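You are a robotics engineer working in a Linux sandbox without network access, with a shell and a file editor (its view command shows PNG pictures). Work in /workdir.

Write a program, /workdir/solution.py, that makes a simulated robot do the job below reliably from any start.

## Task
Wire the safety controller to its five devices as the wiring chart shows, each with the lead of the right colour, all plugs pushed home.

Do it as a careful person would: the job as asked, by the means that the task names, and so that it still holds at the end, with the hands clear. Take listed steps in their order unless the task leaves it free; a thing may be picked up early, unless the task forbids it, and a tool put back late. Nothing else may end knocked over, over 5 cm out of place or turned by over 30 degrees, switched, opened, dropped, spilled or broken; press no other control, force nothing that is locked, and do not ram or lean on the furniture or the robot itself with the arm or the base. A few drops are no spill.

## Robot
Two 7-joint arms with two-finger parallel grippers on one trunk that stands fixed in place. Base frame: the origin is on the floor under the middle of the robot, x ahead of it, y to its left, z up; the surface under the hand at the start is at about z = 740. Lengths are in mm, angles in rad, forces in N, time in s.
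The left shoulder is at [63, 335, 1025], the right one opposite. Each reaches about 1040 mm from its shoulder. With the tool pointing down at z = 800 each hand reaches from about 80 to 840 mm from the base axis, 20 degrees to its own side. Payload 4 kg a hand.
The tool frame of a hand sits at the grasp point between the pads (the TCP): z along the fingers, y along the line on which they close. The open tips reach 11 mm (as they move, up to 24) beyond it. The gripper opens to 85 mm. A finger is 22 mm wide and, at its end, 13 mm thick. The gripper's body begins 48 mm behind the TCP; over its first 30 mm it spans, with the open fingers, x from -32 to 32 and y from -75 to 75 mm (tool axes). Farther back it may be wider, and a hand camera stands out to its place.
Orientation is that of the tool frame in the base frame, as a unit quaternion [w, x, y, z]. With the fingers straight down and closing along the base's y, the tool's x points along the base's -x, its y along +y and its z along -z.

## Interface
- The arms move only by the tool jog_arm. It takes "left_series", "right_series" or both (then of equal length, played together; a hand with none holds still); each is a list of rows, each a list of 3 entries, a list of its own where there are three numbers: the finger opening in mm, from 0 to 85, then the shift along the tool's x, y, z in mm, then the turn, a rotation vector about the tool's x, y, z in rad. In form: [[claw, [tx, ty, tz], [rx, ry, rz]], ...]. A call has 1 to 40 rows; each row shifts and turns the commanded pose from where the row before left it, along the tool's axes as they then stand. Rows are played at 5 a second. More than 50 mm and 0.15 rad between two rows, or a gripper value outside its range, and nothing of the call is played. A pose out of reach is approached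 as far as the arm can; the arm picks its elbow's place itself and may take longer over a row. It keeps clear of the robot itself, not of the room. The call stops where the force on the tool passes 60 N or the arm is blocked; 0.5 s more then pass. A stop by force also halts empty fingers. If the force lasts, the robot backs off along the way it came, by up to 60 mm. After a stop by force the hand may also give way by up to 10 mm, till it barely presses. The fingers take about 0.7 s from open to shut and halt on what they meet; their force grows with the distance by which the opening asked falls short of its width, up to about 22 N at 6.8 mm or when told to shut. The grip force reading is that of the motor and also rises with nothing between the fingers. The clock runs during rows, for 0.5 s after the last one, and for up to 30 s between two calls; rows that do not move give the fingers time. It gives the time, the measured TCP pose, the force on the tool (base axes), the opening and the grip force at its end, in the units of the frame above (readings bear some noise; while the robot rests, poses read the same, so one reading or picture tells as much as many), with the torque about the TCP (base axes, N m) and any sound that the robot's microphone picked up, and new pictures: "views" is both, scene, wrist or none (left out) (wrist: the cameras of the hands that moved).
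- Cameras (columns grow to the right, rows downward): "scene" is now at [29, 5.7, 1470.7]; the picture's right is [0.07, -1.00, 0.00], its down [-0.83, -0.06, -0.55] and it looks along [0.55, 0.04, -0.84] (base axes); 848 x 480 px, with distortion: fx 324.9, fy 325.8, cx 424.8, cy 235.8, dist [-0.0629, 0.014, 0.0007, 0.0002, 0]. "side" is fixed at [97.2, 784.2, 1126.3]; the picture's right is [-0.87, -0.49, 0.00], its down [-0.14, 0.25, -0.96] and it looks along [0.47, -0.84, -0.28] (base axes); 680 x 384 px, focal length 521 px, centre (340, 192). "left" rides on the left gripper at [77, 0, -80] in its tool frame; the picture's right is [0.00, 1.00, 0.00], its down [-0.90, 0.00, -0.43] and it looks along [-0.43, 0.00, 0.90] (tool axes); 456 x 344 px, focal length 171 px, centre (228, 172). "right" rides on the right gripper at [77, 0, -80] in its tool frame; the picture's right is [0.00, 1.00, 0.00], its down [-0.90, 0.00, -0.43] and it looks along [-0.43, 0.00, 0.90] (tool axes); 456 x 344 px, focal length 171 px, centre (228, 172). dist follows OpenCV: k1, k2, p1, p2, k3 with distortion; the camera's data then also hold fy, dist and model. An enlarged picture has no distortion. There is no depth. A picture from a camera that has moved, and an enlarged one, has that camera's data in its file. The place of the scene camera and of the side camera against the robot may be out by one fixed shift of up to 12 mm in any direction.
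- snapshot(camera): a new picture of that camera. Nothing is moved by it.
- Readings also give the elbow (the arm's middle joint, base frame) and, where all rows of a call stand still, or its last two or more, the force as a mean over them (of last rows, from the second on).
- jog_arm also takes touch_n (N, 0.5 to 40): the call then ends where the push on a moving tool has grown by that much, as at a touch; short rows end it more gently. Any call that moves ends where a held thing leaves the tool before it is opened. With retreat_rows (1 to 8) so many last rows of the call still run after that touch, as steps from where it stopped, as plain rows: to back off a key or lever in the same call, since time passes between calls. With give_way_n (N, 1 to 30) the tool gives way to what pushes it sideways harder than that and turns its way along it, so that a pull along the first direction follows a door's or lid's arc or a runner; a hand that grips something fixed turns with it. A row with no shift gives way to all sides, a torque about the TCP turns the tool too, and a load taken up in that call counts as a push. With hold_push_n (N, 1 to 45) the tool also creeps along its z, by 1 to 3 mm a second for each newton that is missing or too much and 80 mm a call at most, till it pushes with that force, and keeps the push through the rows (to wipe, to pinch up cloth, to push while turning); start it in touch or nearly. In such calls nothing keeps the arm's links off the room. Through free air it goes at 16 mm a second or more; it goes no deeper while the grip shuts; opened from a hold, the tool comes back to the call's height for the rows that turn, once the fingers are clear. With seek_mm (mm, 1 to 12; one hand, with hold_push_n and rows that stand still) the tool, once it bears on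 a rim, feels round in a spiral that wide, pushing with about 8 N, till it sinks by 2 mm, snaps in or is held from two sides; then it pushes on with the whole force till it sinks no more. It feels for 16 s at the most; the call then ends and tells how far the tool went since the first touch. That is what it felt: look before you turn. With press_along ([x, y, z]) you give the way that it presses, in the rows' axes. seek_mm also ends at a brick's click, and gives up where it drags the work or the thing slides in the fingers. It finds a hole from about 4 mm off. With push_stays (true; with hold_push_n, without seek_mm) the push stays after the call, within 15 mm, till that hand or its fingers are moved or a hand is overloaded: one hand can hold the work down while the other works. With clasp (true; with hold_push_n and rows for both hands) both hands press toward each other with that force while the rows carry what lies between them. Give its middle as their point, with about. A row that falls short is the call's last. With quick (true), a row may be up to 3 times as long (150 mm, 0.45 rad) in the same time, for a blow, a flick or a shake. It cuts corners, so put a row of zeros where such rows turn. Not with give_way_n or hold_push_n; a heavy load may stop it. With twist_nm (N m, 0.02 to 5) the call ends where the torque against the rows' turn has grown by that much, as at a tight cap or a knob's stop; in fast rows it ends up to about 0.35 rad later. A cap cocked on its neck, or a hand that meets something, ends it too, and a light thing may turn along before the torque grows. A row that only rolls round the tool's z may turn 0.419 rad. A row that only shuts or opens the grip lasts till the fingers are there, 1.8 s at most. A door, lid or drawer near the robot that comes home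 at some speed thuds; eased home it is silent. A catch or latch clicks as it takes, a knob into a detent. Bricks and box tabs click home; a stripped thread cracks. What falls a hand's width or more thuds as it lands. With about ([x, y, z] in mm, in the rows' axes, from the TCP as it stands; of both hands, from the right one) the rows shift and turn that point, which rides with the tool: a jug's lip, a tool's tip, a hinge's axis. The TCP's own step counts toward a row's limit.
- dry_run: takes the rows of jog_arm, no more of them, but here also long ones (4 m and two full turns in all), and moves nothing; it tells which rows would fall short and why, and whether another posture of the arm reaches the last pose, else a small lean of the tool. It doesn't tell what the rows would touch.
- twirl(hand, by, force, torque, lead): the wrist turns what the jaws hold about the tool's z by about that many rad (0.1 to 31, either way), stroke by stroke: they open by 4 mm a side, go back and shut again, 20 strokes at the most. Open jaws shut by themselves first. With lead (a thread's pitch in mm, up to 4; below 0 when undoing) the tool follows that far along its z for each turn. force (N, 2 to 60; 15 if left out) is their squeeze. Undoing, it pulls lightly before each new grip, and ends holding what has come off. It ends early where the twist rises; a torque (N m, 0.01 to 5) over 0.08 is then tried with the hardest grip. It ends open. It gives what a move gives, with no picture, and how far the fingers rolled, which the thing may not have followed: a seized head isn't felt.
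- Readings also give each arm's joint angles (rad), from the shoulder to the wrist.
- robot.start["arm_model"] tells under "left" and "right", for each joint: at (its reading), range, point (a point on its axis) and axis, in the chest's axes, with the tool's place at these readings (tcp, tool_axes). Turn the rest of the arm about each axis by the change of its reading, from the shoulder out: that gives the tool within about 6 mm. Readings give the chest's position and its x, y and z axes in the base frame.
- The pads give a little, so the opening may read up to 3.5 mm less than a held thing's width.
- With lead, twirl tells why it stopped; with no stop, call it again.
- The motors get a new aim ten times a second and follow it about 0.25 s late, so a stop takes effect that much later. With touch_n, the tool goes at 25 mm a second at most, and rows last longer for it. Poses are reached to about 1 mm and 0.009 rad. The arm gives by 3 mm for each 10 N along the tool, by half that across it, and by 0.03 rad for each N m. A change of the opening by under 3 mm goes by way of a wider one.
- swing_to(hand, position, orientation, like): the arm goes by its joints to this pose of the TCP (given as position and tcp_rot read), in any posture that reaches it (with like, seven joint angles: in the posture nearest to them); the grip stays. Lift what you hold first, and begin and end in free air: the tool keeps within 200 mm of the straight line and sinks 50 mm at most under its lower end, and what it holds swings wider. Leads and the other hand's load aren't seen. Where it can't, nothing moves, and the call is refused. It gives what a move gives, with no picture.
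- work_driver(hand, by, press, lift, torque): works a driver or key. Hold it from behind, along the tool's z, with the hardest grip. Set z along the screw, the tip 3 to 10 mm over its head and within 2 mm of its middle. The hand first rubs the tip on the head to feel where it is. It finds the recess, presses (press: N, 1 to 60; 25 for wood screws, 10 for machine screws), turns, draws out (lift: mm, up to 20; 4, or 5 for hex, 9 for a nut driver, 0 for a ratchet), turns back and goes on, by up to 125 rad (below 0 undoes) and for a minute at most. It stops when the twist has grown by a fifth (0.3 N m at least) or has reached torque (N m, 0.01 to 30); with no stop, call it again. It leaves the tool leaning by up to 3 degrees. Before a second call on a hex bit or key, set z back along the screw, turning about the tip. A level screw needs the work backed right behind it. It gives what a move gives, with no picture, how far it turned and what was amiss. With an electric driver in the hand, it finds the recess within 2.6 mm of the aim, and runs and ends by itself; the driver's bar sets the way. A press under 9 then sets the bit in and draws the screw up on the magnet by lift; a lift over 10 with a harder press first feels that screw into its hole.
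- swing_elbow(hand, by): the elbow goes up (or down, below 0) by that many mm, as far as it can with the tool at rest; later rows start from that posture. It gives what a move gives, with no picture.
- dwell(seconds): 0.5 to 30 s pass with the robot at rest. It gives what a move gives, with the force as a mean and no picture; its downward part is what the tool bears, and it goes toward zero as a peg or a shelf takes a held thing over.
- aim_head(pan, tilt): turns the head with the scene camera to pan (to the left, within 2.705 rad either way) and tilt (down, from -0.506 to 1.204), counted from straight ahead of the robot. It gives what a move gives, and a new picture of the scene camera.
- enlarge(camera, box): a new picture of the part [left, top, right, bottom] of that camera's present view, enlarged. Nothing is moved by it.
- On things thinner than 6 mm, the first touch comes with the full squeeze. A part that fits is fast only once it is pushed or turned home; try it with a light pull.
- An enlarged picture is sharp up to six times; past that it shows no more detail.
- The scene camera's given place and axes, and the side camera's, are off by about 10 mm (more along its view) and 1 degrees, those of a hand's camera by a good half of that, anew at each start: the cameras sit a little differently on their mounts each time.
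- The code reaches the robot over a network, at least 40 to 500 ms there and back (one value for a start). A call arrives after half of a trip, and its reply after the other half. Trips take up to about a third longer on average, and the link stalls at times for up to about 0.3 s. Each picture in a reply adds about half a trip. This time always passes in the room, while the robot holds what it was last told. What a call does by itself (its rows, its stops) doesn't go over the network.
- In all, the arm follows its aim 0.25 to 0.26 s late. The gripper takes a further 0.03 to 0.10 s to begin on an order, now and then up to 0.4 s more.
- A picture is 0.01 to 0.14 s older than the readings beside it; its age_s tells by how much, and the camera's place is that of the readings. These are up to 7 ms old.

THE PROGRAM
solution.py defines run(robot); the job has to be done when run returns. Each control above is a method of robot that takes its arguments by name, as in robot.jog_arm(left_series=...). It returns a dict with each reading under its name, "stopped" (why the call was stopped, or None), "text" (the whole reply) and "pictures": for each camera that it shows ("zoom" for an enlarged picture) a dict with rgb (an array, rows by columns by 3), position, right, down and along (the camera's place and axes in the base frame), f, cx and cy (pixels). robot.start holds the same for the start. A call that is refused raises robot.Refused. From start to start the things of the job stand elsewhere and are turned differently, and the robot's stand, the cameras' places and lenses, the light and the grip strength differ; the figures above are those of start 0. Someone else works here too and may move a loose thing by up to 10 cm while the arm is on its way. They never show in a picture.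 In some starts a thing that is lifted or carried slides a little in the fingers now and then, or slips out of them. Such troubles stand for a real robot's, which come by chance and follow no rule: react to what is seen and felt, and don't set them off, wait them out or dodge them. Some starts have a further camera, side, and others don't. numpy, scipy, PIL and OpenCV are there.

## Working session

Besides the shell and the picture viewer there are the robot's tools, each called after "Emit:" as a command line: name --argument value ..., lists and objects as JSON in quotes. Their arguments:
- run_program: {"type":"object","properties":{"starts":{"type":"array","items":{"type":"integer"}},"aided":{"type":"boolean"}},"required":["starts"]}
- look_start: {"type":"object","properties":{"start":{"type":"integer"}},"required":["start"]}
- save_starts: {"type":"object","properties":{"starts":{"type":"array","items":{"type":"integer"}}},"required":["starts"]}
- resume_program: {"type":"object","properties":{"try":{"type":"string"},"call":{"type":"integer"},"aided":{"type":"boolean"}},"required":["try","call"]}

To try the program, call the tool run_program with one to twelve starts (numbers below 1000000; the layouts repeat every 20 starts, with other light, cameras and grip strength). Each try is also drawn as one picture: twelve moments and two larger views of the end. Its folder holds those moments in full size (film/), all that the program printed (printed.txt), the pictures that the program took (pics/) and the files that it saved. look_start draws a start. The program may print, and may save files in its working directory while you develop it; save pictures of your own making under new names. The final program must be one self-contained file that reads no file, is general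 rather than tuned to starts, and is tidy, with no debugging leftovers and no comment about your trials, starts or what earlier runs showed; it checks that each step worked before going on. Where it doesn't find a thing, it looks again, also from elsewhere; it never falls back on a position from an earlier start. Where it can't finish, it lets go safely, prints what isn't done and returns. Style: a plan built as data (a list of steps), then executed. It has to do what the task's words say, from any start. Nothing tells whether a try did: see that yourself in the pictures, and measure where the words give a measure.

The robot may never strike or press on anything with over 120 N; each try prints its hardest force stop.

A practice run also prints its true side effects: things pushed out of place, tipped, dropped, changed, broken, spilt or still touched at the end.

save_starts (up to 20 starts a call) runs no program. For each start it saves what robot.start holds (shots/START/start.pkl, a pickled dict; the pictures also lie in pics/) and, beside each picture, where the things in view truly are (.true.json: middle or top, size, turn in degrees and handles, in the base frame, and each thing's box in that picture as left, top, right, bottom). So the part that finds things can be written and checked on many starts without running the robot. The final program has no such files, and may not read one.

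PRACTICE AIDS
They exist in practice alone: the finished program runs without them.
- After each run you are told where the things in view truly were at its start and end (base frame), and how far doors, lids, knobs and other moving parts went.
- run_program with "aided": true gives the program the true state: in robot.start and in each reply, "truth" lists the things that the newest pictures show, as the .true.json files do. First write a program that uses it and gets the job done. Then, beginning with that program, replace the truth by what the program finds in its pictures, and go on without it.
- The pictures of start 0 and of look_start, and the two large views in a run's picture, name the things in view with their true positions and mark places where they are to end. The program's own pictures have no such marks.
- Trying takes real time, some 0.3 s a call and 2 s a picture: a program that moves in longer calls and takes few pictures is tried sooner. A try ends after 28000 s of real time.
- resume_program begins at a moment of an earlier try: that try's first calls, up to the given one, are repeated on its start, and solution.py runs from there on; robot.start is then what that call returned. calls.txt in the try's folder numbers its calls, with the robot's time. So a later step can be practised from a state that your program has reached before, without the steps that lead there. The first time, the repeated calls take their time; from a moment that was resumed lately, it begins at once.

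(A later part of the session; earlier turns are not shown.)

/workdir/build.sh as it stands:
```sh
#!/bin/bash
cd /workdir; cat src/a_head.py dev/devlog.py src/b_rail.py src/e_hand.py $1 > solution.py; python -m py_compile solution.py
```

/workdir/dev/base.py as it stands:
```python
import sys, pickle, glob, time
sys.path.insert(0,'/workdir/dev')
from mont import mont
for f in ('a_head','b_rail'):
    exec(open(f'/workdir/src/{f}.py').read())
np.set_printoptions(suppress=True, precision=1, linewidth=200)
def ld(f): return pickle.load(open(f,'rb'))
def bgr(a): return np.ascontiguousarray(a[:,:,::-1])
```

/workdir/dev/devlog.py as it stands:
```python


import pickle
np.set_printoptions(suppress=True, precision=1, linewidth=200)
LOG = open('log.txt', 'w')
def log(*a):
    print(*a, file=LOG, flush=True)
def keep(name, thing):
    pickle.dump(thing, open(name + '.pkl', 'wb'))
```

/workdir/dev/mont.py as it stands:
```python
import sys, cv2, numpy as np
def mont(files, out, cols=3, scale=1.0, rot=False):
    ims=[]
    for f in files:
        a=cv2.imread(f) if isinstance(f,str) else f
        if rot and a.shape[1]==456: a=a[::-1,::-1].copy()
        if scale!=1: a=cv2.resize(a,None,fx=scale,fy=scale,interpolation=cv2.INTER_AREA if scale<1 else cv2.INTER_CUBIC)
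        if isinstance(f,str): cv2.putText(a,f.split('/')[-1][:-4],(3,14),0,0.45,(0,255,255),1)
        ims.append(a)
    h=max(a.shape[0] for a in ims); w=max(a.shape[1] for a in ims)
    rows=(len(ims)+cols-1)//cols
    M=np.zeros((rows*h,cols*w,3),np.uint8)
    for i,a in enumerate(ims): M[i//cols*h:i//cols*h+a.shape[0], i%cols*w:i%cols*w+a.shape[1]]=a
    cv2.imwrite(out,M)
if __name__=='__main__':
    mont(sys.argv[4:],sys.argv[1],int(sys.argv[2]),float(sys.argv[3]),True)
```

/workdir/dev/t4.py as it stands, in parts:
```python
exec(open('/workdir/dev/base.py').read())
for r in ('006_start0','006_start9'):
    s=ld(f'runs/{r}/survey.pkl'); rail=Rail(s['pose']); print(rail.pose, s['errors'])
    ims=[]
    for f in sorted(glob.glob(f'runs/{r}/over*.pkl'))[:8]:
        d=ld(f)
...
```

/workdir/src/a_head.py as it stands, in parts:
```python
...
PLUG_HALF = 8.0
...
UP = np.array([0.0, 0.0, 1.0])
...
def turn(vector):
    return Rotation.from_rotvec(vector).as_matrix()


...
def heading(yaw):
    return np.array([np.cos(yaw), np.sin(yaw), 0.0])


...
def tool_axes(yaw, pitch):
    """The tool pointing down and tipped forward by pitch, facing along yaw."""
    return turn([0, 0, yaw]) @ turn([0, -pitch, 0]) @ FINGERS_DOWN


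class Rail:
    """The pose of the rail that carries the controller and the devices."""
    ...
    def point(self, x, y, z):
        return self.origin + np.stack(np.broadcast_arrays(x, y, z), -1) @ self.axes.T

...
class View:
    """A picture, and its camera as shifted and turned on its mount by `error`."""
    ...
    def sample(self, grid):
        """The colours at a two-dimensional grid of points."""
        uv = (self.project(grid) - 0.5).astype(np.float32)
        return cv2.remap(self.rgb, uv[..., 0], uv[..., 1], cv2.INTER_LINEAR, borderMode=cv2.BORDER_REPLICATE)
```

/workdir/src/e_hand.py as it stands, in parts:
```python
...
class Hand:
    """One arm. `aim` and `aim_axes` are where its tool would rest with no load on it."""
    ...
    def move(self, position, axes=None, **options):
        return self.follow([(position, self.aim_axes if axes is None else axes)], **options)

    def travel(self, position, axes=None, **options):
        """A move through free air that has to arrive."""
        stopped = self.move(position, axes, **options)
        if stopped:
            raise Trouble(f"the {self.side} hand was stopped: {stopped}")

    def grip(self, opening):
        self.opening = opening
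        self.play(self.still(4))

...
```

```bash
cd /workdir && for s in 0 1 2 3 4 5 7 9 10 18; do echo "--- $s"; head -3 runs/009_start$s/log.txt >/dev/null; grep -A2 '^rail' runs/009_start$s/log.txt | cut -c1-150; grep -E '^(==|  pre|  depth|  trouble|  MOVED|  too|  early|  touch)' runs/009_start$s/log.txt | sed -e 's/array//g' -e 's/the [a-z]* tool went since the first touch//' | cut -c1-130 | awk '/^==/{printf "\n%s", $0; next} {printf " |%s", $0}' | tr -s ' ' | cut -c1-230 | head -$([ $s = 3 -o $s = 5 ] && echo 7 || echo 0) ; done; grep sync runs/009_start0/log.txt | head -5
```

```text
--- 0
rail [642.8 131.  789.9   0.1] [[ -7.1   3.1 -10.2  -0.7   0.2   0.6]
 [  6.2  -2.7  -8.2   0.7  -0.    0.1]
 [  1.7  -1.3  -5.1   0.4  -0.2  -0.4]] 0.323233047536553 ['0123456789', '0123456789', '123456', '234567', '012345678', '023567', '0123456789', '03456
--- 1
rail [592.6  29.3 789.8  -0.1] [[-2.9 -2.4  1.8  0.5  0.8  0.2]
 [-2.8  0.6 13.9 -0.  -0.3 -0.3]
 [-4.4  0.7 -2.1  0.3  0.3 -0.1]] 0.39494725161147376 ['0123456789', '0123456789', '123456', '1234567', '01234567', '012356', '0123456789', '345678', 
--- 2
rail [692.6 -20.  789.9  -0. ] [[ 0.1  0.  15.2 -0.1 -0.1 -0. ]
 [-1.4 -2.5  0.2 -0.5 -0.2 -0.1]
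 [ 1.9  2.2  5.4 -0.5  0.2 -0.3]] 0.2944074933146307 ['0123456789', '0123456789', '123456', '1234567', '012345678', '012356', '0123456789', '0345678',
--- 3
rail [692.9  44.3 788.5   0. ] [[ 35.7   3.2 -11.2  -0.7  -0.1  -0.7]
 [  4.   -3.2   7.   -0.5  -0.   -0.3]
 [-40.9   2.7   3.    0.   -0.4   0.4]] 0.23845529167249135 ['0123456789', '2345', '2345', '2345', '2345', '235', '0123456789', '23456789', '3456789']

== yellow 0 [-78.9 36.8 -40.5] -17.0 90 | pre [-16.8 -0.3 0.4] [(([-31.8, -0.3, 0.5]), 0.0, 90)] | depth [ 8.3 0.3 11.9] False [': [0.3, 0.5, 12.1]'] | trouble no snap
== yellow 0 [-69.9 35.8 -40.5] -26.0 90 | pre [-15.7 0.1 -0.5] [(([-31.8, -0.3, -0.5]), 0.0, 90)] | depth [7.4 1. 9.4] False [': [0.0, 1.1, 10.1]'] | trouble no snap
== yellow 0 [-61.9 37.8 -40.5] -33.0 90 | pre [-15.4 -0.8 -0.4] [(([-30.8, -1.3, -0.5]), -1.0, 90)] | depth [ 7.7 -0.1 7.8] False [': [0.5, 0.9, 8.0]'] | trouble no snap
== green 4 [-197. -135.2 -40.5] -11.0 90 | pre [-17.8 1.3 0.2] [(([-33.9, 1.7, 0.5]), -1.0, 91)] | depth [0.8 0.9 2.4] True [': [9.2, 0.5, 1.7]']
== green 8 [-198.1 -202.2 -40.5] -76.0 90 | pre [-43.1 1.1 88.8] [] | depth [-33.8 2.5 88.1] False [] | trouble no snap
== green 8 [-173.1 -224.2 -37.5] 38.0 90 | pre [-16. 0. 0.5] [(([-31.1, 0.7, -1.5]), -12.0, 89)] | depth [ 8.3 -4.9 2.9] False [': [11.0, -5.3, 2.9]'] | trouble no snap
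--- 4
rail [692.5  80.4 789.8   0. ] [[-3.   1.5 13.5 -0.4 -0.8 -0.1]
 [ 2.4 -5.   1.7 -0.1  0.2  0.1]
 [ 4.1 -4.6 -9.6  0.7 -0.2 -0.3]] 0.24183392197613718 ['0123456789', '0123456789', '123456', '1234567', '01234567', '012356', '0123456789', '01345678'
--- 5
rail [592.8 -32.6 788.5  -0.1] [[-19.   -1.9  17.4   0.4  -0.2  -0.5]
 [ -8.6   5.9  -4.8   0.6   1.2   0.1]
 [  5.3  -1.4  -0.6  -0.9   0.    0.5]] 0.4045736582431412 ['0123456789', '345', '3458', '3456', '56', '3456', '3456', '3456', '3456', '345']

== red 2 [-68.9 149.5 -40.5] -4.0 90 | pre [-15.2 -0.7 0.1] [(([-30.8, -0.4, 0.5]), 0.0, 90)] | depth [ 8.2 -3.2 6.7] False [': [0.0, -2.4, 6.0]'] | trouble no snap
== red 2 [-63.9 140.5 -40.5] 3.0 90 | pre [-16.9 0.5 -0.4] [(([-31.8, 0.6, 0.5]), 0.0, 91)] | depth [ 7.7 -4.1 6. ] False [': [0.1, -3.8, 5.8]'] | trouble no snap
== red 2 [-57.9 139.5 -40.5] 11.0 90 | pre [-16.9 0.9 1.1] [(([-31.8, 1.6, 1.5]), 0.0, 90)] | depth [8.6 2.3 4.2] False [': [0.9, 1.1, 2.9]'] | trouble no snap
== yellow 0 [-90.7 -55.5 -40.5] -16.0 90 | pre [-16. -0.5 0.9] [(([-32. , -0.4, 1.5]), 0.0, 90)] | depth [27.9 13.4 5.9] False [': [19.3, 14.2, 4.6]'] | trouble no snap
== yellow 0 [-80.7 -58.5 -40.5] -39.0 90 | pre [-16.5 -0.1 -0.3] [(([-32. , -0.4, -0.5]), 0.0, 90)] | depth [9.5 8.2 8.3] False [': [1.2, 7.7, 8.6]'] | trouble no snap
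== yellow 0 [-75.7 -60.5 -40.5] -41.0 90 | pre [-16.8 -0.2 1.1] [(([-33. , -0.4, 1.5]), 0.0, 90)] | depth [ 6.8 4.6 11.9] False [': [0.3, 4.6, 10.5]'] | trouble no snap
--- 7
rail [593.1  29.6 789.4   0.1] [[ 2.3  4.6 -7.  -1.3 -0.1  0.2]
 [ 2.9  0.3 -4.5  0.4  0.1  0.3]
 [-1.3 -4.6  7.   0.6  0.1 -0.3]] 0.2889414725799574 ['0123456789', '012345678', '123456', '1234567', '01234567', '012356', '0123456789', '2345678', '
--- 9
rail [592.   30.1 789.3   0. ] [[-6.6  2.7  0.8 -0.6 -1.5 -1.4]
 [-0.1 -3.8 -5.8  0.4  0.1 -0.3]
 [-2.6 -2.3 -0.   0.2 -0.2  0.1]] 0.36343306232179096 ['0123456789', '0123456789', '1234568', '1234567', '012345678', '0123567', '0123456789', '345678
--- 10
rail [592.2 130.4 788.6   0.1] [[-7.6  2.  -1.5 -0.4 -0.5  0.6]
 [-4.6 -0.1  4.   0.2  0.1  0.8]
 [ 1.6  0.2  2.6  0.4 -0.2  0.1]] 0.3334902128882498 ['0123456789', '0123456789', '123456', '1234567', '01234567', '012356', '0123456789', '345678', '
--- 18
rail [542.7  80.9 789.6   0.1] [[ 1.4  2.2 11.9 -0.4 -1.3 -0. ]
 [-4.5 -8.9  3.   0.3  0.3 -0.7]
 [-4.4  2.9  0.1  0.3  0.5 -0.2]] 0.31119607957212264 ['0123456789', '0123456789', '1234568', '1234567', '01234567', '0123456', '0123456789', '2345678
  sync 1.5 [0.5 0.8 0.5] [-0.5  0.   0.3]
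  sync 1.5 [ 0.3  0.1 -1.3] [ 0.1 -0.1  0. ]
  sync 1.2 [ 0.3  0.2 -0.5] [-0.7  0.1 -0.4]
  sync 0.8 [-0.2  1.5 -0.7] [-0.1  0.2  0.7]
  sync 1.0 [-0.2  1.   0.5] [-0.1  0.   0.5]
```

```bash
cd /workdir && cat > dev/lg.sh <<'E'
r=$1; shift
for s in "$@"; do echo "--- $s"; grep -E '^(order|==|  pre|  depth|  trouble|  MOVED|  too|  early|  touch)' runs/${r}_start$s/log.txt | sed -e 's/array//g' -e 's/the [a-z]* tool went since the first touch//' -e "s/[][(),':]//g" | cut -c1-130 | awk '/^==/{printf "\n%s", $0; next} {printf " |%s", $0}' | tr -s ' ' | cut -c1-200; echo; done
E
bash dev/lg.sh 009 0 1 2 4 7 10 18
```

```text
--- 0
 |order white blue red yellow green 1.8907014327497402
== white 9 -166. -173.8 -41.9 25.0 90 | pre -17. -0.1 -1.5 -32.2 0. -0.9 0.0 90 | depth 0. -0.6 1.1 True 11.6 -0.4 1.8
== white 6 -173.9 -109.8 -41.9 42.0 90 | pre -18.3 -2.7 1.1 -33.9 -3. 1.1 0.0 90 | depth -3.4 -0.7 2.5 False 9.0 2.2 0.7 | trouble no snap
== white 6 -169.9 -107.8 -41.9 48.0 89 | pre -16.6 0.9 -0.5 -31.9 1. 0.1 0.0 89 | depth -0.3 -1.2 1.4 True 8.4 -0.2 0.8
== blue 7 -119.7 53.2 -41.9 -11.0 90 | pre -15.8 -0.3 -0.2 -31. -1. 0.1 0.0 90 | depth -0.5 -1.2 1.2 True 7.0 -0.3 1.1
== blue 5 -102.6 117.1 -41.9 64.0 90 | pre -16.3 -0.4 -0.6 -31.8 0. -0.9 0.0 90 | depth 0.9 -0.2 1.1 True 8.8 0.5 1.3
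== red 2 -67.6 169.1 -41.9 40.0 90 | pre -17.8 -0.6 -0.1 -33.7 0. 0.1 0.0 91 | depth 0.6 -0.9 1. True 6.5 -0.3 1.2
== red 1 -102.5 218.1 -41.9 36.0 90 | pre -17. 0.3 -0.8 -31.6 0. -0.9 0.0 90 | depth 0.2 -0.2 1.3 True 6.8 0.4 1.3
== yellow 0 -98.8 9.1 -41.9 3.0 90 | pre -16.7 -0.1 0.2 -32.5 0. 0.1 0.0 90 | depth 0.5 -0.5 1.5 True 7.1 0.1 1.4
== yellow 3 -100.8 -31.9 -41.9 -56.0 90 | pre -17. -0.6 -0.8 -32.7 0. -0.9 0.0 90 | depth 0.3 -0.7 1. True 8.8 -0.1 1.4
== green 4 -113.1 -260.9 -41.9 -62.0 90 | touch 0.5 0.1 13.9 | trouble width 0.0
== green 4 -113.1 -260.9 -41.9 -62.0 90 | touch 0.2 -0.3 14.1 | trouble width 0.1
== green 4 -108.1 -258.9 -41.9 -61.0 90 | touch 0.9 -0.1 14.1 | trouble width 0.1

--- 1
 |order blue red yellow green white 1.6106078377623831
== blue 7 -155.7 49.4 -41.8 10.0 90 | pre -16.4 0.7 -0.9 -31.2 0.7 -0.8 0.0 90 | depth 0.8 0.9 1.6 True 7.0 0.2 1.3
== blue 5 -71.8 110.6 -41.8 41.0 90 | pre -16.1 0.4 1.3 -31.5 0.7 1.2 0.0 90 | depth 1. 1.7 1.1 True 6.9 1.1 0.7
== red 2 -117.9 156.4 -41.8 78.0 90 | pre -18.7 0.9 -0.9 -33.7 0.7 -0.8 0.0 90 | depth 0.5 0.8 1.9 True 6.9 0.0 1.6
== red 1 -156. 184.4 -41.8 74.0 90 | pre -16.1 -0.1 -0.7 -30.9 -0.3 -0.8 0.0 94 | depth 0.7 1. 1.5 True 9.3 0.2 2.2
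== yellow 0 -88.5 -16.5 -41.8 -13.0 90 | pre -22.3 -1.9 0.4 -26.1 -2.3 9.2 -1.0 118 | depth -21.9 -4.6 4.7 False 0.3 -2.4 4.6 | trouble no snap
== yellow 0 -57.5 -30.4 -41.8 -31.0 90 | too near
== green 4 -134. -238.6 -41.8 15.0 90 | pre -16.2 0.2 0.2 -30.6 0.7 0.2 0.0 90 | depth 0.1 1.2 1.3 True 7.0 0.3 1.2
== green 8 -108.9 -287.5 -41.8 -60.0 90 | pre -16.6 1.1 -1.9 -32. 0.7 -1.8 0.0 90 | depth 0.9 1.9 0.8 True 6.6 1.2 0.7
== white 9 -108.1 -180.5 -41.8 5.0 90 | pre -17.2 1.4 -1.7 -33.8 1.7 -1.8 -1.0 90 | depth 1.8 2. 1.3 True 8.8 1.0 1.4
== white 6 -109.3 -121.5 -41.8 42.0 90 | touch 1.1 1.1 12.7 | pre -17.3 -0.4 -1.4 -32.4 -0.3 -1.8 0.0 89 | depth 5.3 0.5 -4.5 False 16.8 1.0 -2.9 | trouble no snap
== white 6 -22.4 -55.3 -27.8 46.0 48 | too near

--- 2
 |order blue red yellow green white 1.4374540585745494
== blue 7 -107.6 39. -41.9 21.0 90 | pre -17. 1. -0. -32.5 1. 0.1 0.0 93 | depth 1.5 0.5 1. True 7.0 0.3 1.4
== blue 5 -124.7 93. -41.9 56.0 90 | pre -16.2 -0.2 0.1 -31.6 0. 0.1 0.0 93 | depth 1.2 0.9 1.3 True 7.6 0.5 2.0
== red 2 -159.7 151. -41.9 -17.0 90 | pre -17.3 0.6 1.1 -31.6 1. 1.1 0.0 90 | depth 0.5 -0.2 2. True 8.7 -0.6 1.5
== red 1 -127.7 220. -41.9 44.0 90 | pre -17.3 -0.7 1.1 -32.7 -1. 1.1 0.0 90 | depth 0.9 0.1 1.6 True 9.0 0.1 1.4
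== yellow 0 -134.6 -12. -41.9 14.0 90 | pre -16.6 0.2 -0.7 -32.7 0. -0.9 0.0 93 | depth 1.2 0.2 0.8 True 7.3 0.0 1.5
== yellow 3 -122.6 -47. -41.9 -63.0 90 | touch 0.7 -0.1 13.7 | trouble width 2.6
== yellow 3 -110.6 -36. -41.9 -59.0 90 | pre -16.8 -1. -0.5 -31.6 0. -12.9 2.0 70 | depth 8.6 2.3 -0.4 False 20.2 3.4 0.2 | trouble no snap
== green 4 -137.5 -292. -41.9 32.0 90 | pre -18.6 1.7 -0.4 -33.6 2. 0.1 0.0 91 | depth 0.2 0.8 1.3 True 8.8 0.4 1.5
== green 8 -105.5 -295. -41.9 -69.0 90 | trouble width 0.0
== green 8 -105.5 -295. -41.9 -69.0 90 | trouble width 0.0
== white 9 -64.5 -171. -41.9 7.0 90 | pre -16.8 1.1 -0.6 -31.4 1. -0.9 0.0 90 | depth 0.3 0.9 1.3 True 6.5 0.5 1.1
== white 6 -54.6 -101. -41.9 32.0 90 | too near

--- 4
 |order white blue red yellow green 2.1127502179127826
== white 9 -75.6 -211.3 -41.8 26.0 90 | pre -16.3 1.5 -0.9 -31.6 1.6 -0.8 0.0 90 | depth -0. 0. 1.3 True 11.4 -0.5 1.7
== white 6 -101.6 -156.3 -41.8 26.0 90 | pre -17.9 -0.3 -0.7 -33.6 -0.4 -0.8 0.0 93 | depth 1. 0.3 1.3 True 7.8 0.8 2.2
== blue 7 -129.5 49.7 -41.8 5.0 90 | pre -18.2 0.5 0.7 -33.6 0.6 1.2 0.0 94 | depth 0.9 -0.8 1.2 True 12.9 -0.2 -0.1
== blue 5 -126.5 106.7 -41.8 63.0 90 | pre -18.4 2. 1. -34.6 1.6 0.2 0.0 95 | depth 1.5 -0.5 1.1 True 13.1 -3.4 0.1
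== red 2 -69.5 221.7 -41.8 12.0 90 | pre -16.3 0.3 -1.5 -31.5 0.6 -1.8 0.0 90 | depth 0.4 -0.4 1. True 7.0 -0.3 1.3
== red 1 -78.4 279.7 -41.8 42.0 90 | pre -15.5 -0.1 -0.3 -31.5 0.6 0.2 0.0 90 | depth 1.2 -0.5 1.3 True 8.1 0.2 0.9
== yellow 0 -134.5 -0.3 -41.8 31.0 90 | pre -15.4 0.6 -1.3 -30.5 0.6 -1.8 0.0 90 | depth 0.7 -1.1 1.7 True 12.5 -2.0 3.7
== yellow 3 -100.6 -37.3 -41.8 -58.0 90 | touch 0.6 -1. 12.2 | pre -16.4 0.6 -0.7 -33.5 0.6 -1.8 2.0 84 | depth -3.4 -1.4 6.3 False 10.6 -0.5 7.2 | trouble no snap
== yellow 3 -100.6 -35.3 -41.8 -59.0 90 | pre -17.4 -1.1 -0.5 -33.5 -0.4 -0.8 0.0 90 | depth 1. -1.2 1.6 True 6.7 -0.8 1.0
== green 4 -106.6 -307.3 -41.8 -49.0 90 | touch -0.7 0.3 11.9 | pre -17.3 0.4 -2. -32.5 -0.4 -1.8 -2.0 90 | depth 0.2 -2.4 -1.6 True 6.3 -3.0 -1.2
== green 8 -113.7 -342.3 -41.8 -78.0 90 | trouble width 0.4
== green 8 -113.7 -342.3 -41.8 -78.0 90 | trouble width 0.2

--- 7
 |order blue red yellow green white 1.9389598413470661
== blue 7 -73. 21.5 -41.4 12.0 90 | pre -17.4 1. -0.8 -33.2 0.5 -0.4 0.0 90 | depth 0.2 1. 1.6 True 8.6 0.4 1.3
== blue 5 -81. 77.5 -41.4 49.0 90 | pre -15. -1.4 -3.7 -31.1 -1.5 -3.4 0.0 90 | depth 1. 0.1 2.3 True 12.6 1.7 5.9
== red 2 -128.9 188.6 -41.4 11.0 90 | pre -17.2 -0.3 -0.4 -32. -0.5 -0.4 0.0 90 | depth -0.4 -0. 1.5 True 7.1 -0.1 1.1
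== red 1 -132.8 250.6 -41.4 52.0 90 | pre -17.2 -0.2 0.5 -32.9 0.5 0.6 1.0 92 | depth 0.4 0.9 1.6 True 8.8 0.7 1.4
== yellow 0 -102.1 -23.5 -41.4 12.0 90 | pre -16.5 -0.2 -0.9 -31.8 -0.5 -1.4 0.0 93 | depth 0.7 0.7 1.1 True 7.2 0.3 1.4
== yellow 3 -88.1 -63.5 -41.4 -63.0 90 | touch 0.9 -1.6 5.7 | pre -16.2 -0.1 -3.2 -31. -0.5 -3.4 0.0 92 | depth 1. -0.2 2.3 True 13.4 0.7 5.4
== green 4 -188.3 -236.4 -41.4 12.0 90 | pre -15.9 0.2 -0.9 -32.1 0.5 -0.4 0.0 90 | depth -0.4 0.7 1.5 True 6.2 0.1 1.2
== green 8 -159.3 -275.4 -41.4 -74.0 90 | pre -19.7 -0.2 -2.7 -35.3 -0.5 -3.4 -1.0 90 | depth -1.4 0.2 3.1 False 11.6 1.2 6.5 | trouble no snap
== green 8 -159.3 -276.4 -41.4 -75.0 90 | pre -15.8 -0. 0. -32.3 -0.5 -4.4 0.0 103 | depth 0.2 -0.1 4.8 False 8.5 -0.5 4.7 | trouble no snap
== white 6 -85.3 -196.5 -41.4 30.0 90 | pre -15.4 -0. 0.8 -30.1 0.5 0.6 0.0 93 | depth 0.2 0.8 1.7 True 9.1 0.4 1.7
== white 9 -40.3 -252.5 -41.4 -31.0 90 | too near

--- 10
 |order yellow white blue red green 1.5505269104950175
== yellow 0 -48.2 -27.4 -40.6 -5.0 90 | pre -16.6 -0.2 0.1 -31.9 -0.4 0.4 0.0 90 | depth 1.2 -0.2 2.4 True 10.2 0.3 1.0
== yellow 3 -57.3 -78.4 -40.6 -53.0 90 | too near
== white 9 -133.3 -96.3 -40.6 -28.0 90 | pre -16.8 0.3 0.9 -32.5 -0.4 0.4 0.0 90 | depth 1.4 0.1 2.5 True 11.6 0.0 2.1
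== white 6 -95.2 11.7 -40.6 75.0 90 | pre -16.4 0.9 0.7 -31.3 0.6 -2.6 -1.0 104 | depth 0.1 1. 4.6 False 8.3 0.7 4.9 | trouble no snap
== white 6 -93.2 10.7 -40.6 75.0 90 | pre -16.1 0.7 -0. -31.3 0.6 -0.6 0.0 94 | depth 1.1 0.6 2.6 True 9.5 0.6 2.4
== blue 7 -50.1 74.6 -40.6 30.0 90 | too near
== red 2 -74. 206.6 -40.6 5.0 90 | pre -16.9 0.4 -0. -32.1 0.6 0.4 0.0 90 | depth 1.6 0.1 3.1 True 12.5 -0.3 3.7
== red 1 -73.9 269.6 -40.6 26.0 90 | pre -16.9 -0.3 -1.1 -32. -0.4 -0.6 1.0 90 | depth 0.7 -0. 1.9 True 11.6 -0.3 2.0
== green 4 -70.5 -271.4 -40.6 -3.0 90 | pre -16. -1.4 -2.1 -31.2 -1.4 -2.6 0.0 90 | depth 1. -0.2 3.4 True 12.6 0.5 5.4
== green 8 -55.5 -341.4 -40.6 -72.0 90 | too near

--- 18
 |order white blue red yellow green 2.018395577801926
== white 9 -77.1 -214.8 -41.6 -10.0 90 | pre -16.9 0.1 -0.3 -32.3 0.1 0.4 0.0 90 | depth 0. -0.6 1.4 True 7.1 -0.2 0.9
== white 6 -63. -157.8 -41.6 26.0 90 | pre -16.9 0.4 -0.5 -32.9 0.1 -0.6 0.0 90 | depth 0.8 -0.1 1.7 True 11.7 -0.4 1.8
== blue 7 -90.6 48.2 -41.6 -19.0 90 | pre -15.2 0.4 0.5 -31. 0.1 0.4 0.0 90 | depth 0.6 -1. 1.8 True 6.9 -0.2 1.2
== blue 5 -63.5 101.2 -41.6 45.0 90 | too near
== red 2 -56.4 187.2 -41.6 -7.0 90 | pre -16.6 -0.1 -0.4 -31.6 0.1 -0.6 0.0 90 | depth 0.1 -0.6 1.5 True 8.6 -0.1 1.1
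== red 1 -45.3 244.1 -41.6 28.0 90 | too near
== yellow 0 -141.7 0.3 -41.6 15.0 90 | pre -16.4 -0.1 -0. -30.3 0.1 2.4 1.0 91 | depth -1.1 -0.7 -1.3 True 12.5 -0.8 -0.9
== yellow 3 -79.8 -48.8 -41.6 -60.0 90 | pre -17.9 -0.3 -0.9 -33.7 0.1 -0.6 0.0 90 | depth 0.5 -0.9 1.6 True 8.7 -0.2 1.4
== green 4 -86.3 -299.8 -41.6 -19.0 90 | touch -0.3 1. 14.7 | trouble width 0.1
== green 4 -77.3 -282.8 -41.6 -13.0 90 | pre -16.5 0.4 -0.3 -31.7 0.1 0.4 0.0 91 | depth 0.4 0.1 1.5 True 7.0 0.4 1.5
== green 8 -104.2 -276.8 -41.6 -64.0 90 | pre -17.5 -0.9 -1. -33.2 -0.9 -0.6 -1.0 90 | depth 0.3 0.4 1.5 True 7.1 1.0 1.1
```

```bash
cd /workdir && cat > dev/ov.py <<'E'
exec(open('/workdir/dev/base.py').read())
def ortho(r,f,step=1.5):
    s=ld(f'runs/{r}/survey.pkl'); rail=Rail(s['pose']); d=ld(f)
    xs=np.arange(45,-360,-step); ys=np.arange(380,-440,-step)
    Y,X=np.meshgrid(ys,xs); G=rail.point(X,Y,-42.)
    vs=[View(p,s['errors'][0]) for p in d['pics']]
    im=bgr(np.where((Y>-30)[...,None],vs[0].sample(G),vs[-1].sample(G)))
    cv2.putText(im,r[4:]+' '+f[-6:-4],(3,im.shape[0]-5),0,0.5,(0,255,255),1)
    return im
if __name__=='__main__':
    ims=[]
    for r in sys.argv[1:]:
        r,*sel=r.split(':')
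        fs=sorted(glob.glob(f'runs/{r}/over*.pkl'))
        if sel: fs=[fs[int(i)] for i in sel[0].split(',')]
        ims+=[ortho(r,f) for f in fs]
    mont(ims,'v/a.png',3)
E
python dev/ov.py 009_start1 009_start4:0,2,4,6,7,9
```

```text
(no output)
```

View /workdir/v/a.png

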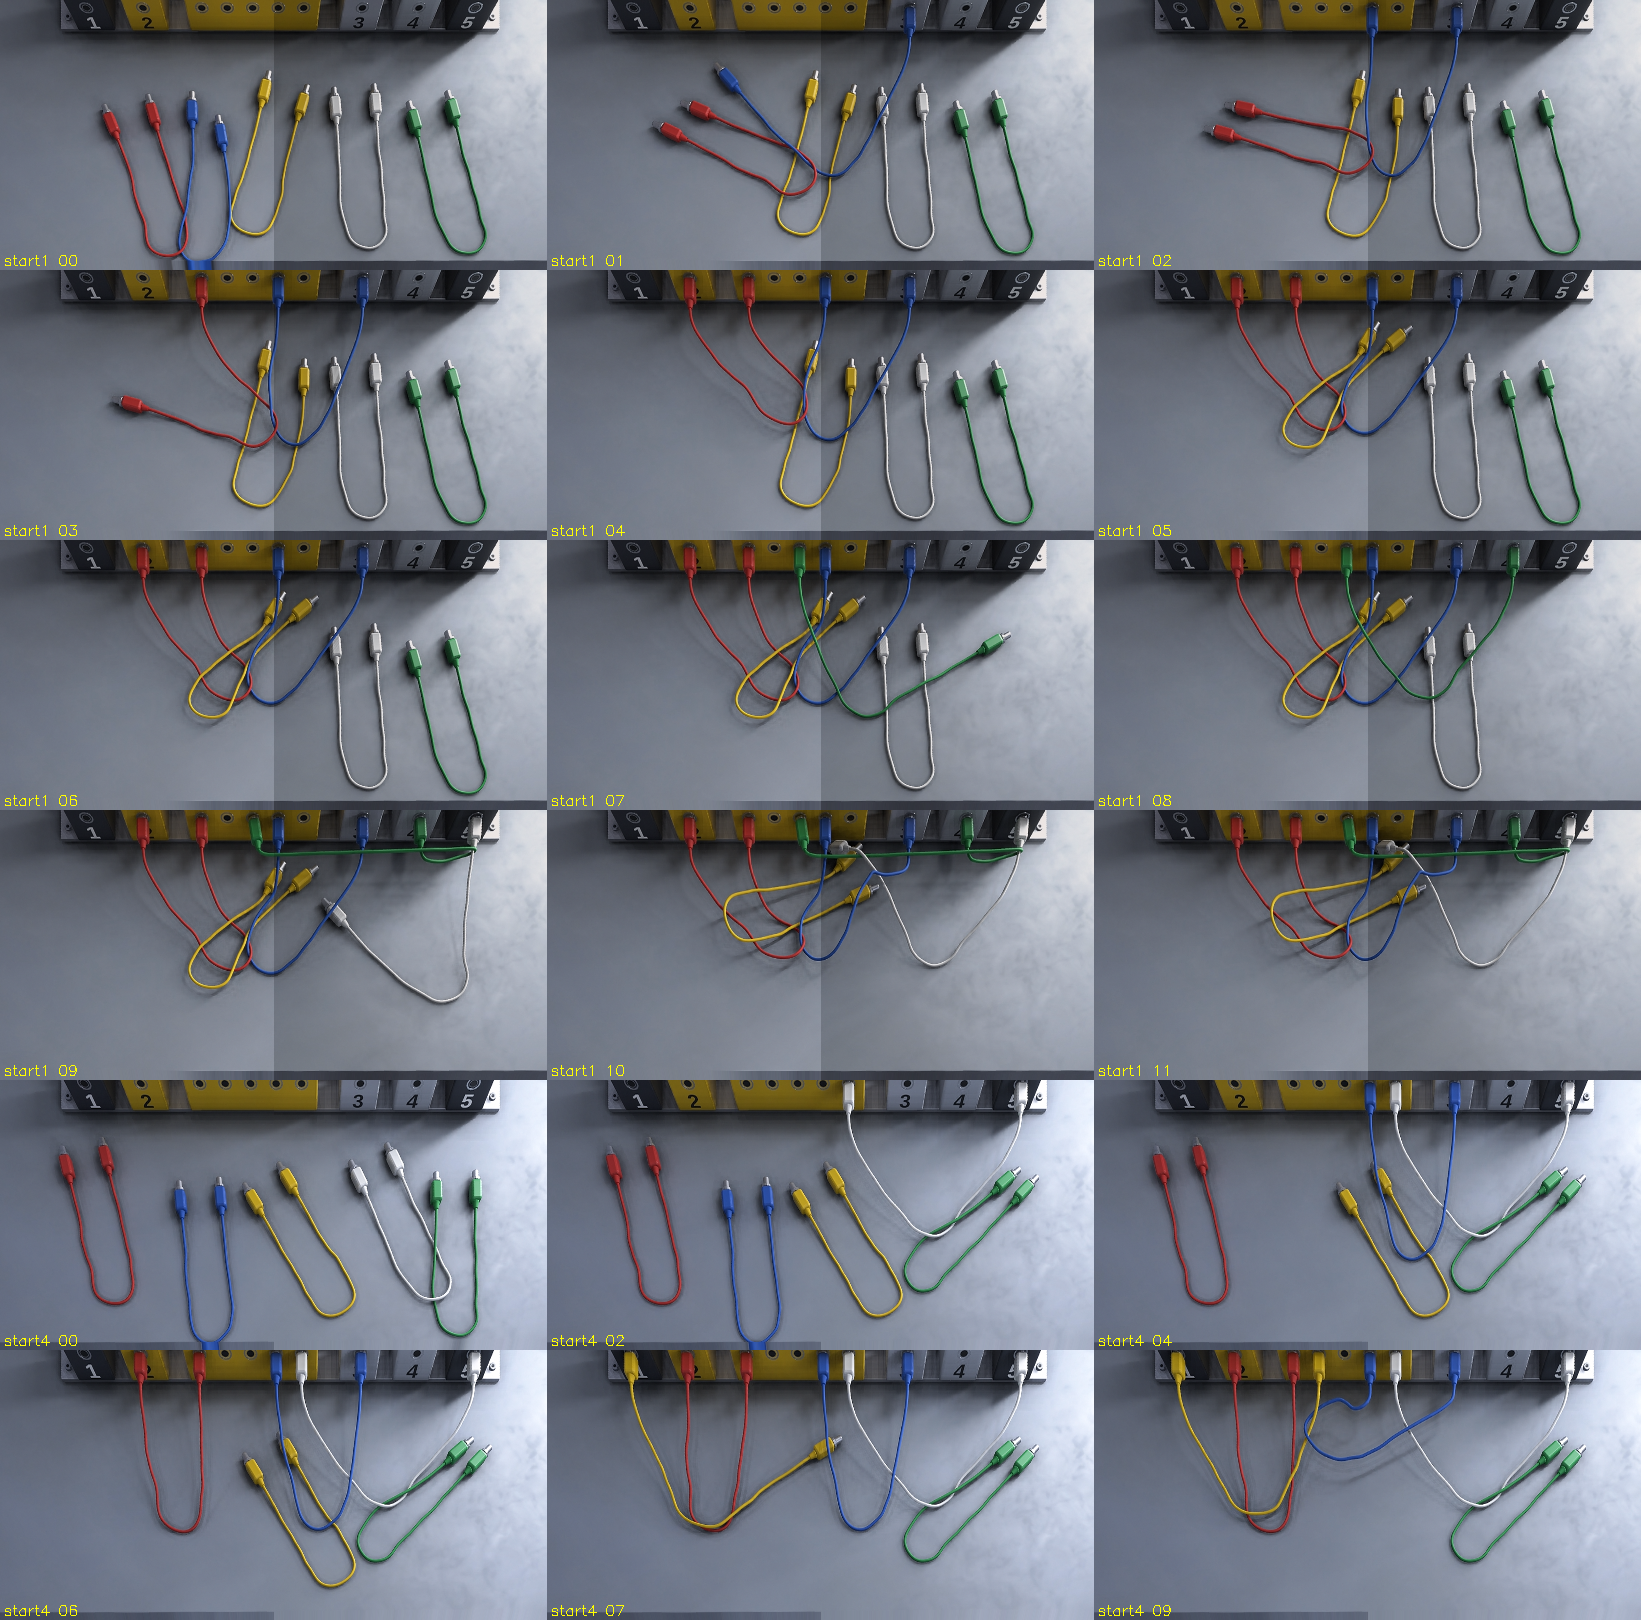

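```bash
cd /workdir && cat > dev/x.py <<'E'
def grasp_pose(point, yaw, pitch, gap=1.5):
    axes = tool_axes(yaw, pitch)
    reach = 24.0 - (PLUG_HALF - gap - 11 * np.sin(pitch)) / np.cos(pitch)
    return point - reach * axes[:, 2], axes, reach
def run(robot):
    h = Hand(robot, 'left'); h.opening = 0
    def tr(name, near):
        ts = [t for t in robot.snapshot(camera='left')['truth'] if t['name'] == name]
        t = min(ts, key=lambda t: np.linalg.norm(np.array(t['centre']) - near))
        log('#   truth', t['centre'], t['yaw'] + 90, t['tilt']); return np.array(t['centre']), np.radians(t['yaw'] + 90)
    c = np.array([490., 260, 748]); yaw = np.radians(6)
    for pitch, tyaw, push, d, spin in ((0, 0, 5, (0, 40, 0), 0), (0, 0, 5, (0, 0, 0), 0.6), (0.25, 0, 5, (-30, 0, 0), 0), (0.25, 0, 2, (0, -20, 0), 0), (0, 0, 10, (20, 20, 0), -0.5)):
        R = tool_axes(tyaw, pitch)
        p = c - 4 * heading(yaw) + (8 + 11 * np.sin(pitch)) * UP - 24 * R[:, 2] + 11 * np.cos(pitch) * heading(tyaw) * (pitch > 0)
        h.travel(p + 15 * UP, R); h.move(p - 4 * UP, step=4, touch_n=2)
        log('# touch', h.position - p)
        h.aim_axes = R; p = h.aim
        h.move(p + d, turn([0, 0, spin]) @ R, step=6, hold_push_n=push, press_along=(R.T @ -UP).tolist())
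        log('# drag', pitch, push, d, spin, h.position - p, h.force)
        h.aim = h.position
        h.travel(h.aim + 40 * UP)
        c, yaw = tr('red plug', c + d)
    c = np.array([512., 150, 748]); yaw = np.radians(-6); h.opening = 16
    p, R, _ = grasp_pose(c - 45 * heading(yaw), yaw, 0.05, 0.5)
    h.travel(p + 60 * UP, R); h.travel(p + 15 * UP); h.move(p - UP, step=4, touch_n=3); h.grip(0); h.aim_axes = R
    h.travel(h.aim + 25 * UP); tr('blue plug', c)
    h.travel(h.aim + [-40, 20, 0], tool_axes(yaw + 0.4, 0.05), step=15); tr('blue plug', c + [-40, 20, 0])
    h.travel(h.aim - 22 * UP, step=10); h.grip(16); h.travel(h.aim + 50 * UP); tr('blue plug', c + [-40, 20, 0])
    robot.snapshot(camera='scene')
E
./build.sh dev/x.py; python - <<'E'
exec(open('/workdir/dev/base.py').read())
for r,px in (('009_start0',None),):
    s=ld(f'runs/{r}/survey.pkl')
ims=[]
for k in (0,1,2,3,4,7):
    s=ld(f'runs/009_start{k}/survey.pkl'); rail=Rail(s['pose']); v=View(s['full'],s['errors'][0])
    Y,X=np.meshgrid(np.arange(700,-700,-2.5),np.arange(250,-450,-2.5)); im=bgr(v.sample(rail.point(X,Y,-50.)))
    for y in range(-600,700,100): cv2.line(im,(int((700-y)/2.5),270),(int((700-y)/2.5),280),(0,255,255) if y else (0,0,255))
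    ims.append(im)
mont(ims,'v/a.png',3)
print(ld('shots/0/start.pkl')['arm_model']['right'])
E
```

```text
{'at': [0.71663, 0.24278, -0.00122, 1.2884, 0.00017, 1.61042, 2.42444], 'range': [[-3.05433, 3.05433], [-2.19911, 2.19911], [-3.05433, 3.05433], [0.03491, 2.53073], [-3.05433, 3.05433], [-2.04204, 2.04204], [-3.05433, 3.05433]], 'point': [[60.0, -330.0, -128.4], [63.5, -334.1, 0.0], [105.8, -305.7, 204.2], [139.8, -267.6, 408.4], [292.5, -125.9, 416.7], [372.1, -56.1, 420.9], [372.0, -56.0, 253.4]], 'axis': [[0.0, 0.0, 1.0], [-0.6568, 0.7541, 0.0], [-0.1812, -0.1579, -0.9707], [-0.6576, 0.7533, 0.0003], [-0.7528, -0.6571, -0.0396], [-0.6576, 0.7533, 0.0], [0.0, -0.0001, 1.0]], 'slides': [False, False, False, False, False, False, False], 'tcp': [372.0, -56.0, 111.4], 'tool_axes': [[-1.0, -0.0004, 0.0], [-0.0004, 1.0, 0.0001], [0.0, 0.0001, -1.0]]}
```

Emit:
run_program --starts '[9]' --aided true

```text
start 9: the program ran to its end; ended at 65 s after 38 calls; force stops 0; side effects: none; picture: runs/010_start9/film.png
truly, at the start (base frame, mm): red lead middle [367.0, 216.0, 743.0]; red plug middle [490.0, 260.0, 748.0], turned -84.0 degrees; red plug middle [496.0, 200.0, 748.0], turned -84.0 degrees; yellow lead middle [414.0, -43.0, 743.0]; yellow plug middle [518.0, 33.0, 748.0], turned -67.0 degrees; yellow plug middle [541.0, -22.0, 748.0], turned -67.0 degrees; green lead middle [371.0, -299.0, 743.0]; green plug middle [486.0, -238.0, 748.0], turned -76.0 degrees; green plug middle [501.0, -296.0, 748.0], turned -76.0 degrees; blue lead middle [383.0, 133.0, 743.0]; blue plug middle [512.0, 150.0, 748.0], turned -96.0 degrees; blue plug middle [506.0, 91.0, 748.0], turned -96.0 degrees; white lead middle [317.0, -141.0, 743.0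]; white plug middle [439.0, -95.0, 748.0], turned -83.0 degrees; white plug middle [446.0, -154.0, 748.0], turned -83.0 degrees; wiring chart middle [755.0, -24.0, 913.0], turned -91.0 degrees
truly, at the end (base frame, mm): red lead middle [371.0, 233.0, 743.0]; red plug middle [499.0, 277.0, 748.0], turned -88.0 degrees; red plug middle [495.0, 199.0, 748.0], turned -90.0 degrees; yellow lead middle [414.0, -43.0, 743.0]; yellow plug middle [518.0, 33.0, 748.0], turned -67.0 degrees; yellow plug middle [541.0, -22.0, 748.0], turned -67.0 degrees; green lead middle [371.0, -299.0, 743.0]; green plug middle [486.0, -238.0, 748.0], turned -76.0 degrees; green plug middle [501.0, -296.0, 748.0], turned -76.0 degrees; blue lead middle [365.0, 120.0, 743.0]; blue plug middle [467.0, 193.0, 762.0], turned -74.0 degrees; blue plug middle [506.0, 91.0, 748.0], turned -96.0 degrees; white lead middle [317.0, -141.0, 743.0]; white plug middle [439.0, -95.0, 748.0], turned -83.0 degrees; white plug middle [446.0, -154.0, 748.0], turned -83.0 degrees; wiring chart middle [755.0, -24.0, 913.0], turned -91.0 degrees
```

```bash
cd /workdir && grep '^#' runs/010_start9/log.txt; grep -v '^#' runs/010_start9/log.txt | cut -c1-140 | tail -9
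```

```text
# touch [ 0.7 -1.3 -0.1]
# drag 0 5 (0, 40, 0) 0 [ 0.5 40.1 -3.2] [ 0.   0.1 -0.8]
#   truth [490.0, 272.0, 748.0] 10.0 90
# touch [-0.3 -0.1 -0.1]
# drag 0 5 (0, 0, 0) 0.6 [ 0.7  0.2 -0.2] [-1.3  0.9  5.5]
#   truth [489.0, 272.0, 748.0] 13.0 90
# touch [-0.7 -0.  -0.2]
# drag 0.25 5 (-30, 0, 0) 0 [-30.    0.7  -3. ] [ 0.  -0.2  0.5]
#   truth [485.0, 270.0, 748.0] 11.0 90
# touch [-0.8  1.3 -0.1]
# drag 0.25 2 (0, -20, 0) 0 [  0.4 -19.9  -0.2] [ 0.  -0.4 -1.4]
#   truth [486.0, 264.0, 748.0] 7.0 90
# touch [ 0.9 -1.2 -0.2]
# drag 0 10 (20, 20, 0) -0.5 [19.3 17.9  0. ] [-2.3 -2.2  9.2]
#   truth [499.0, 277.0, 748.0] 1.0 90
#   truth [511.0, 153.0, 770.0] -6.0 86
#   truth [469.0, 190.0, 770.0] 17.0 86
#   truth [467.0, 193.0, 762.0] 16.0 105
left t 47.5 p [466.7 158.1 818.5] F [ 0.  -0.4  0.3] w 15.9 None [] 
left t 49.2 p [466.7 160.1 774.9] F [0.  0.2 0.2] w 15.9 None [] 
left t 51.0 p [467.2 158.8 764.7] F [ 0.2 -0.8  0.1] w 15.9 stopped in row 5 (left hand): the force on the tool changed by as much as was as
left t 53.0 p [467.  159.  764.7] F [-0.2 -0.1  0.1] w 2.9 None [] 
left t 54.4 p [465.9 157.4 789.1] F [ 0.9 -0.2 -0.4] w 2.9 None [] 
left t 57.2 p [425.9 176.4 789.2] F [-0.2 -0.1 -0.2] w 2.9 None [] 
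left t 59.6 p [426.  177.5 768.4] F [-0.6 -0.7  1.1] w 2.9 None [] 
left t 61.5 p [426.5 177.9 767.4] F [ 0.1 -0.1  0.2] w 15.9 None [] 
left t 63.1 p [425.1 178.2 817.3] F [ 1.   0.  -0.4] w 15.9 None [] 
```

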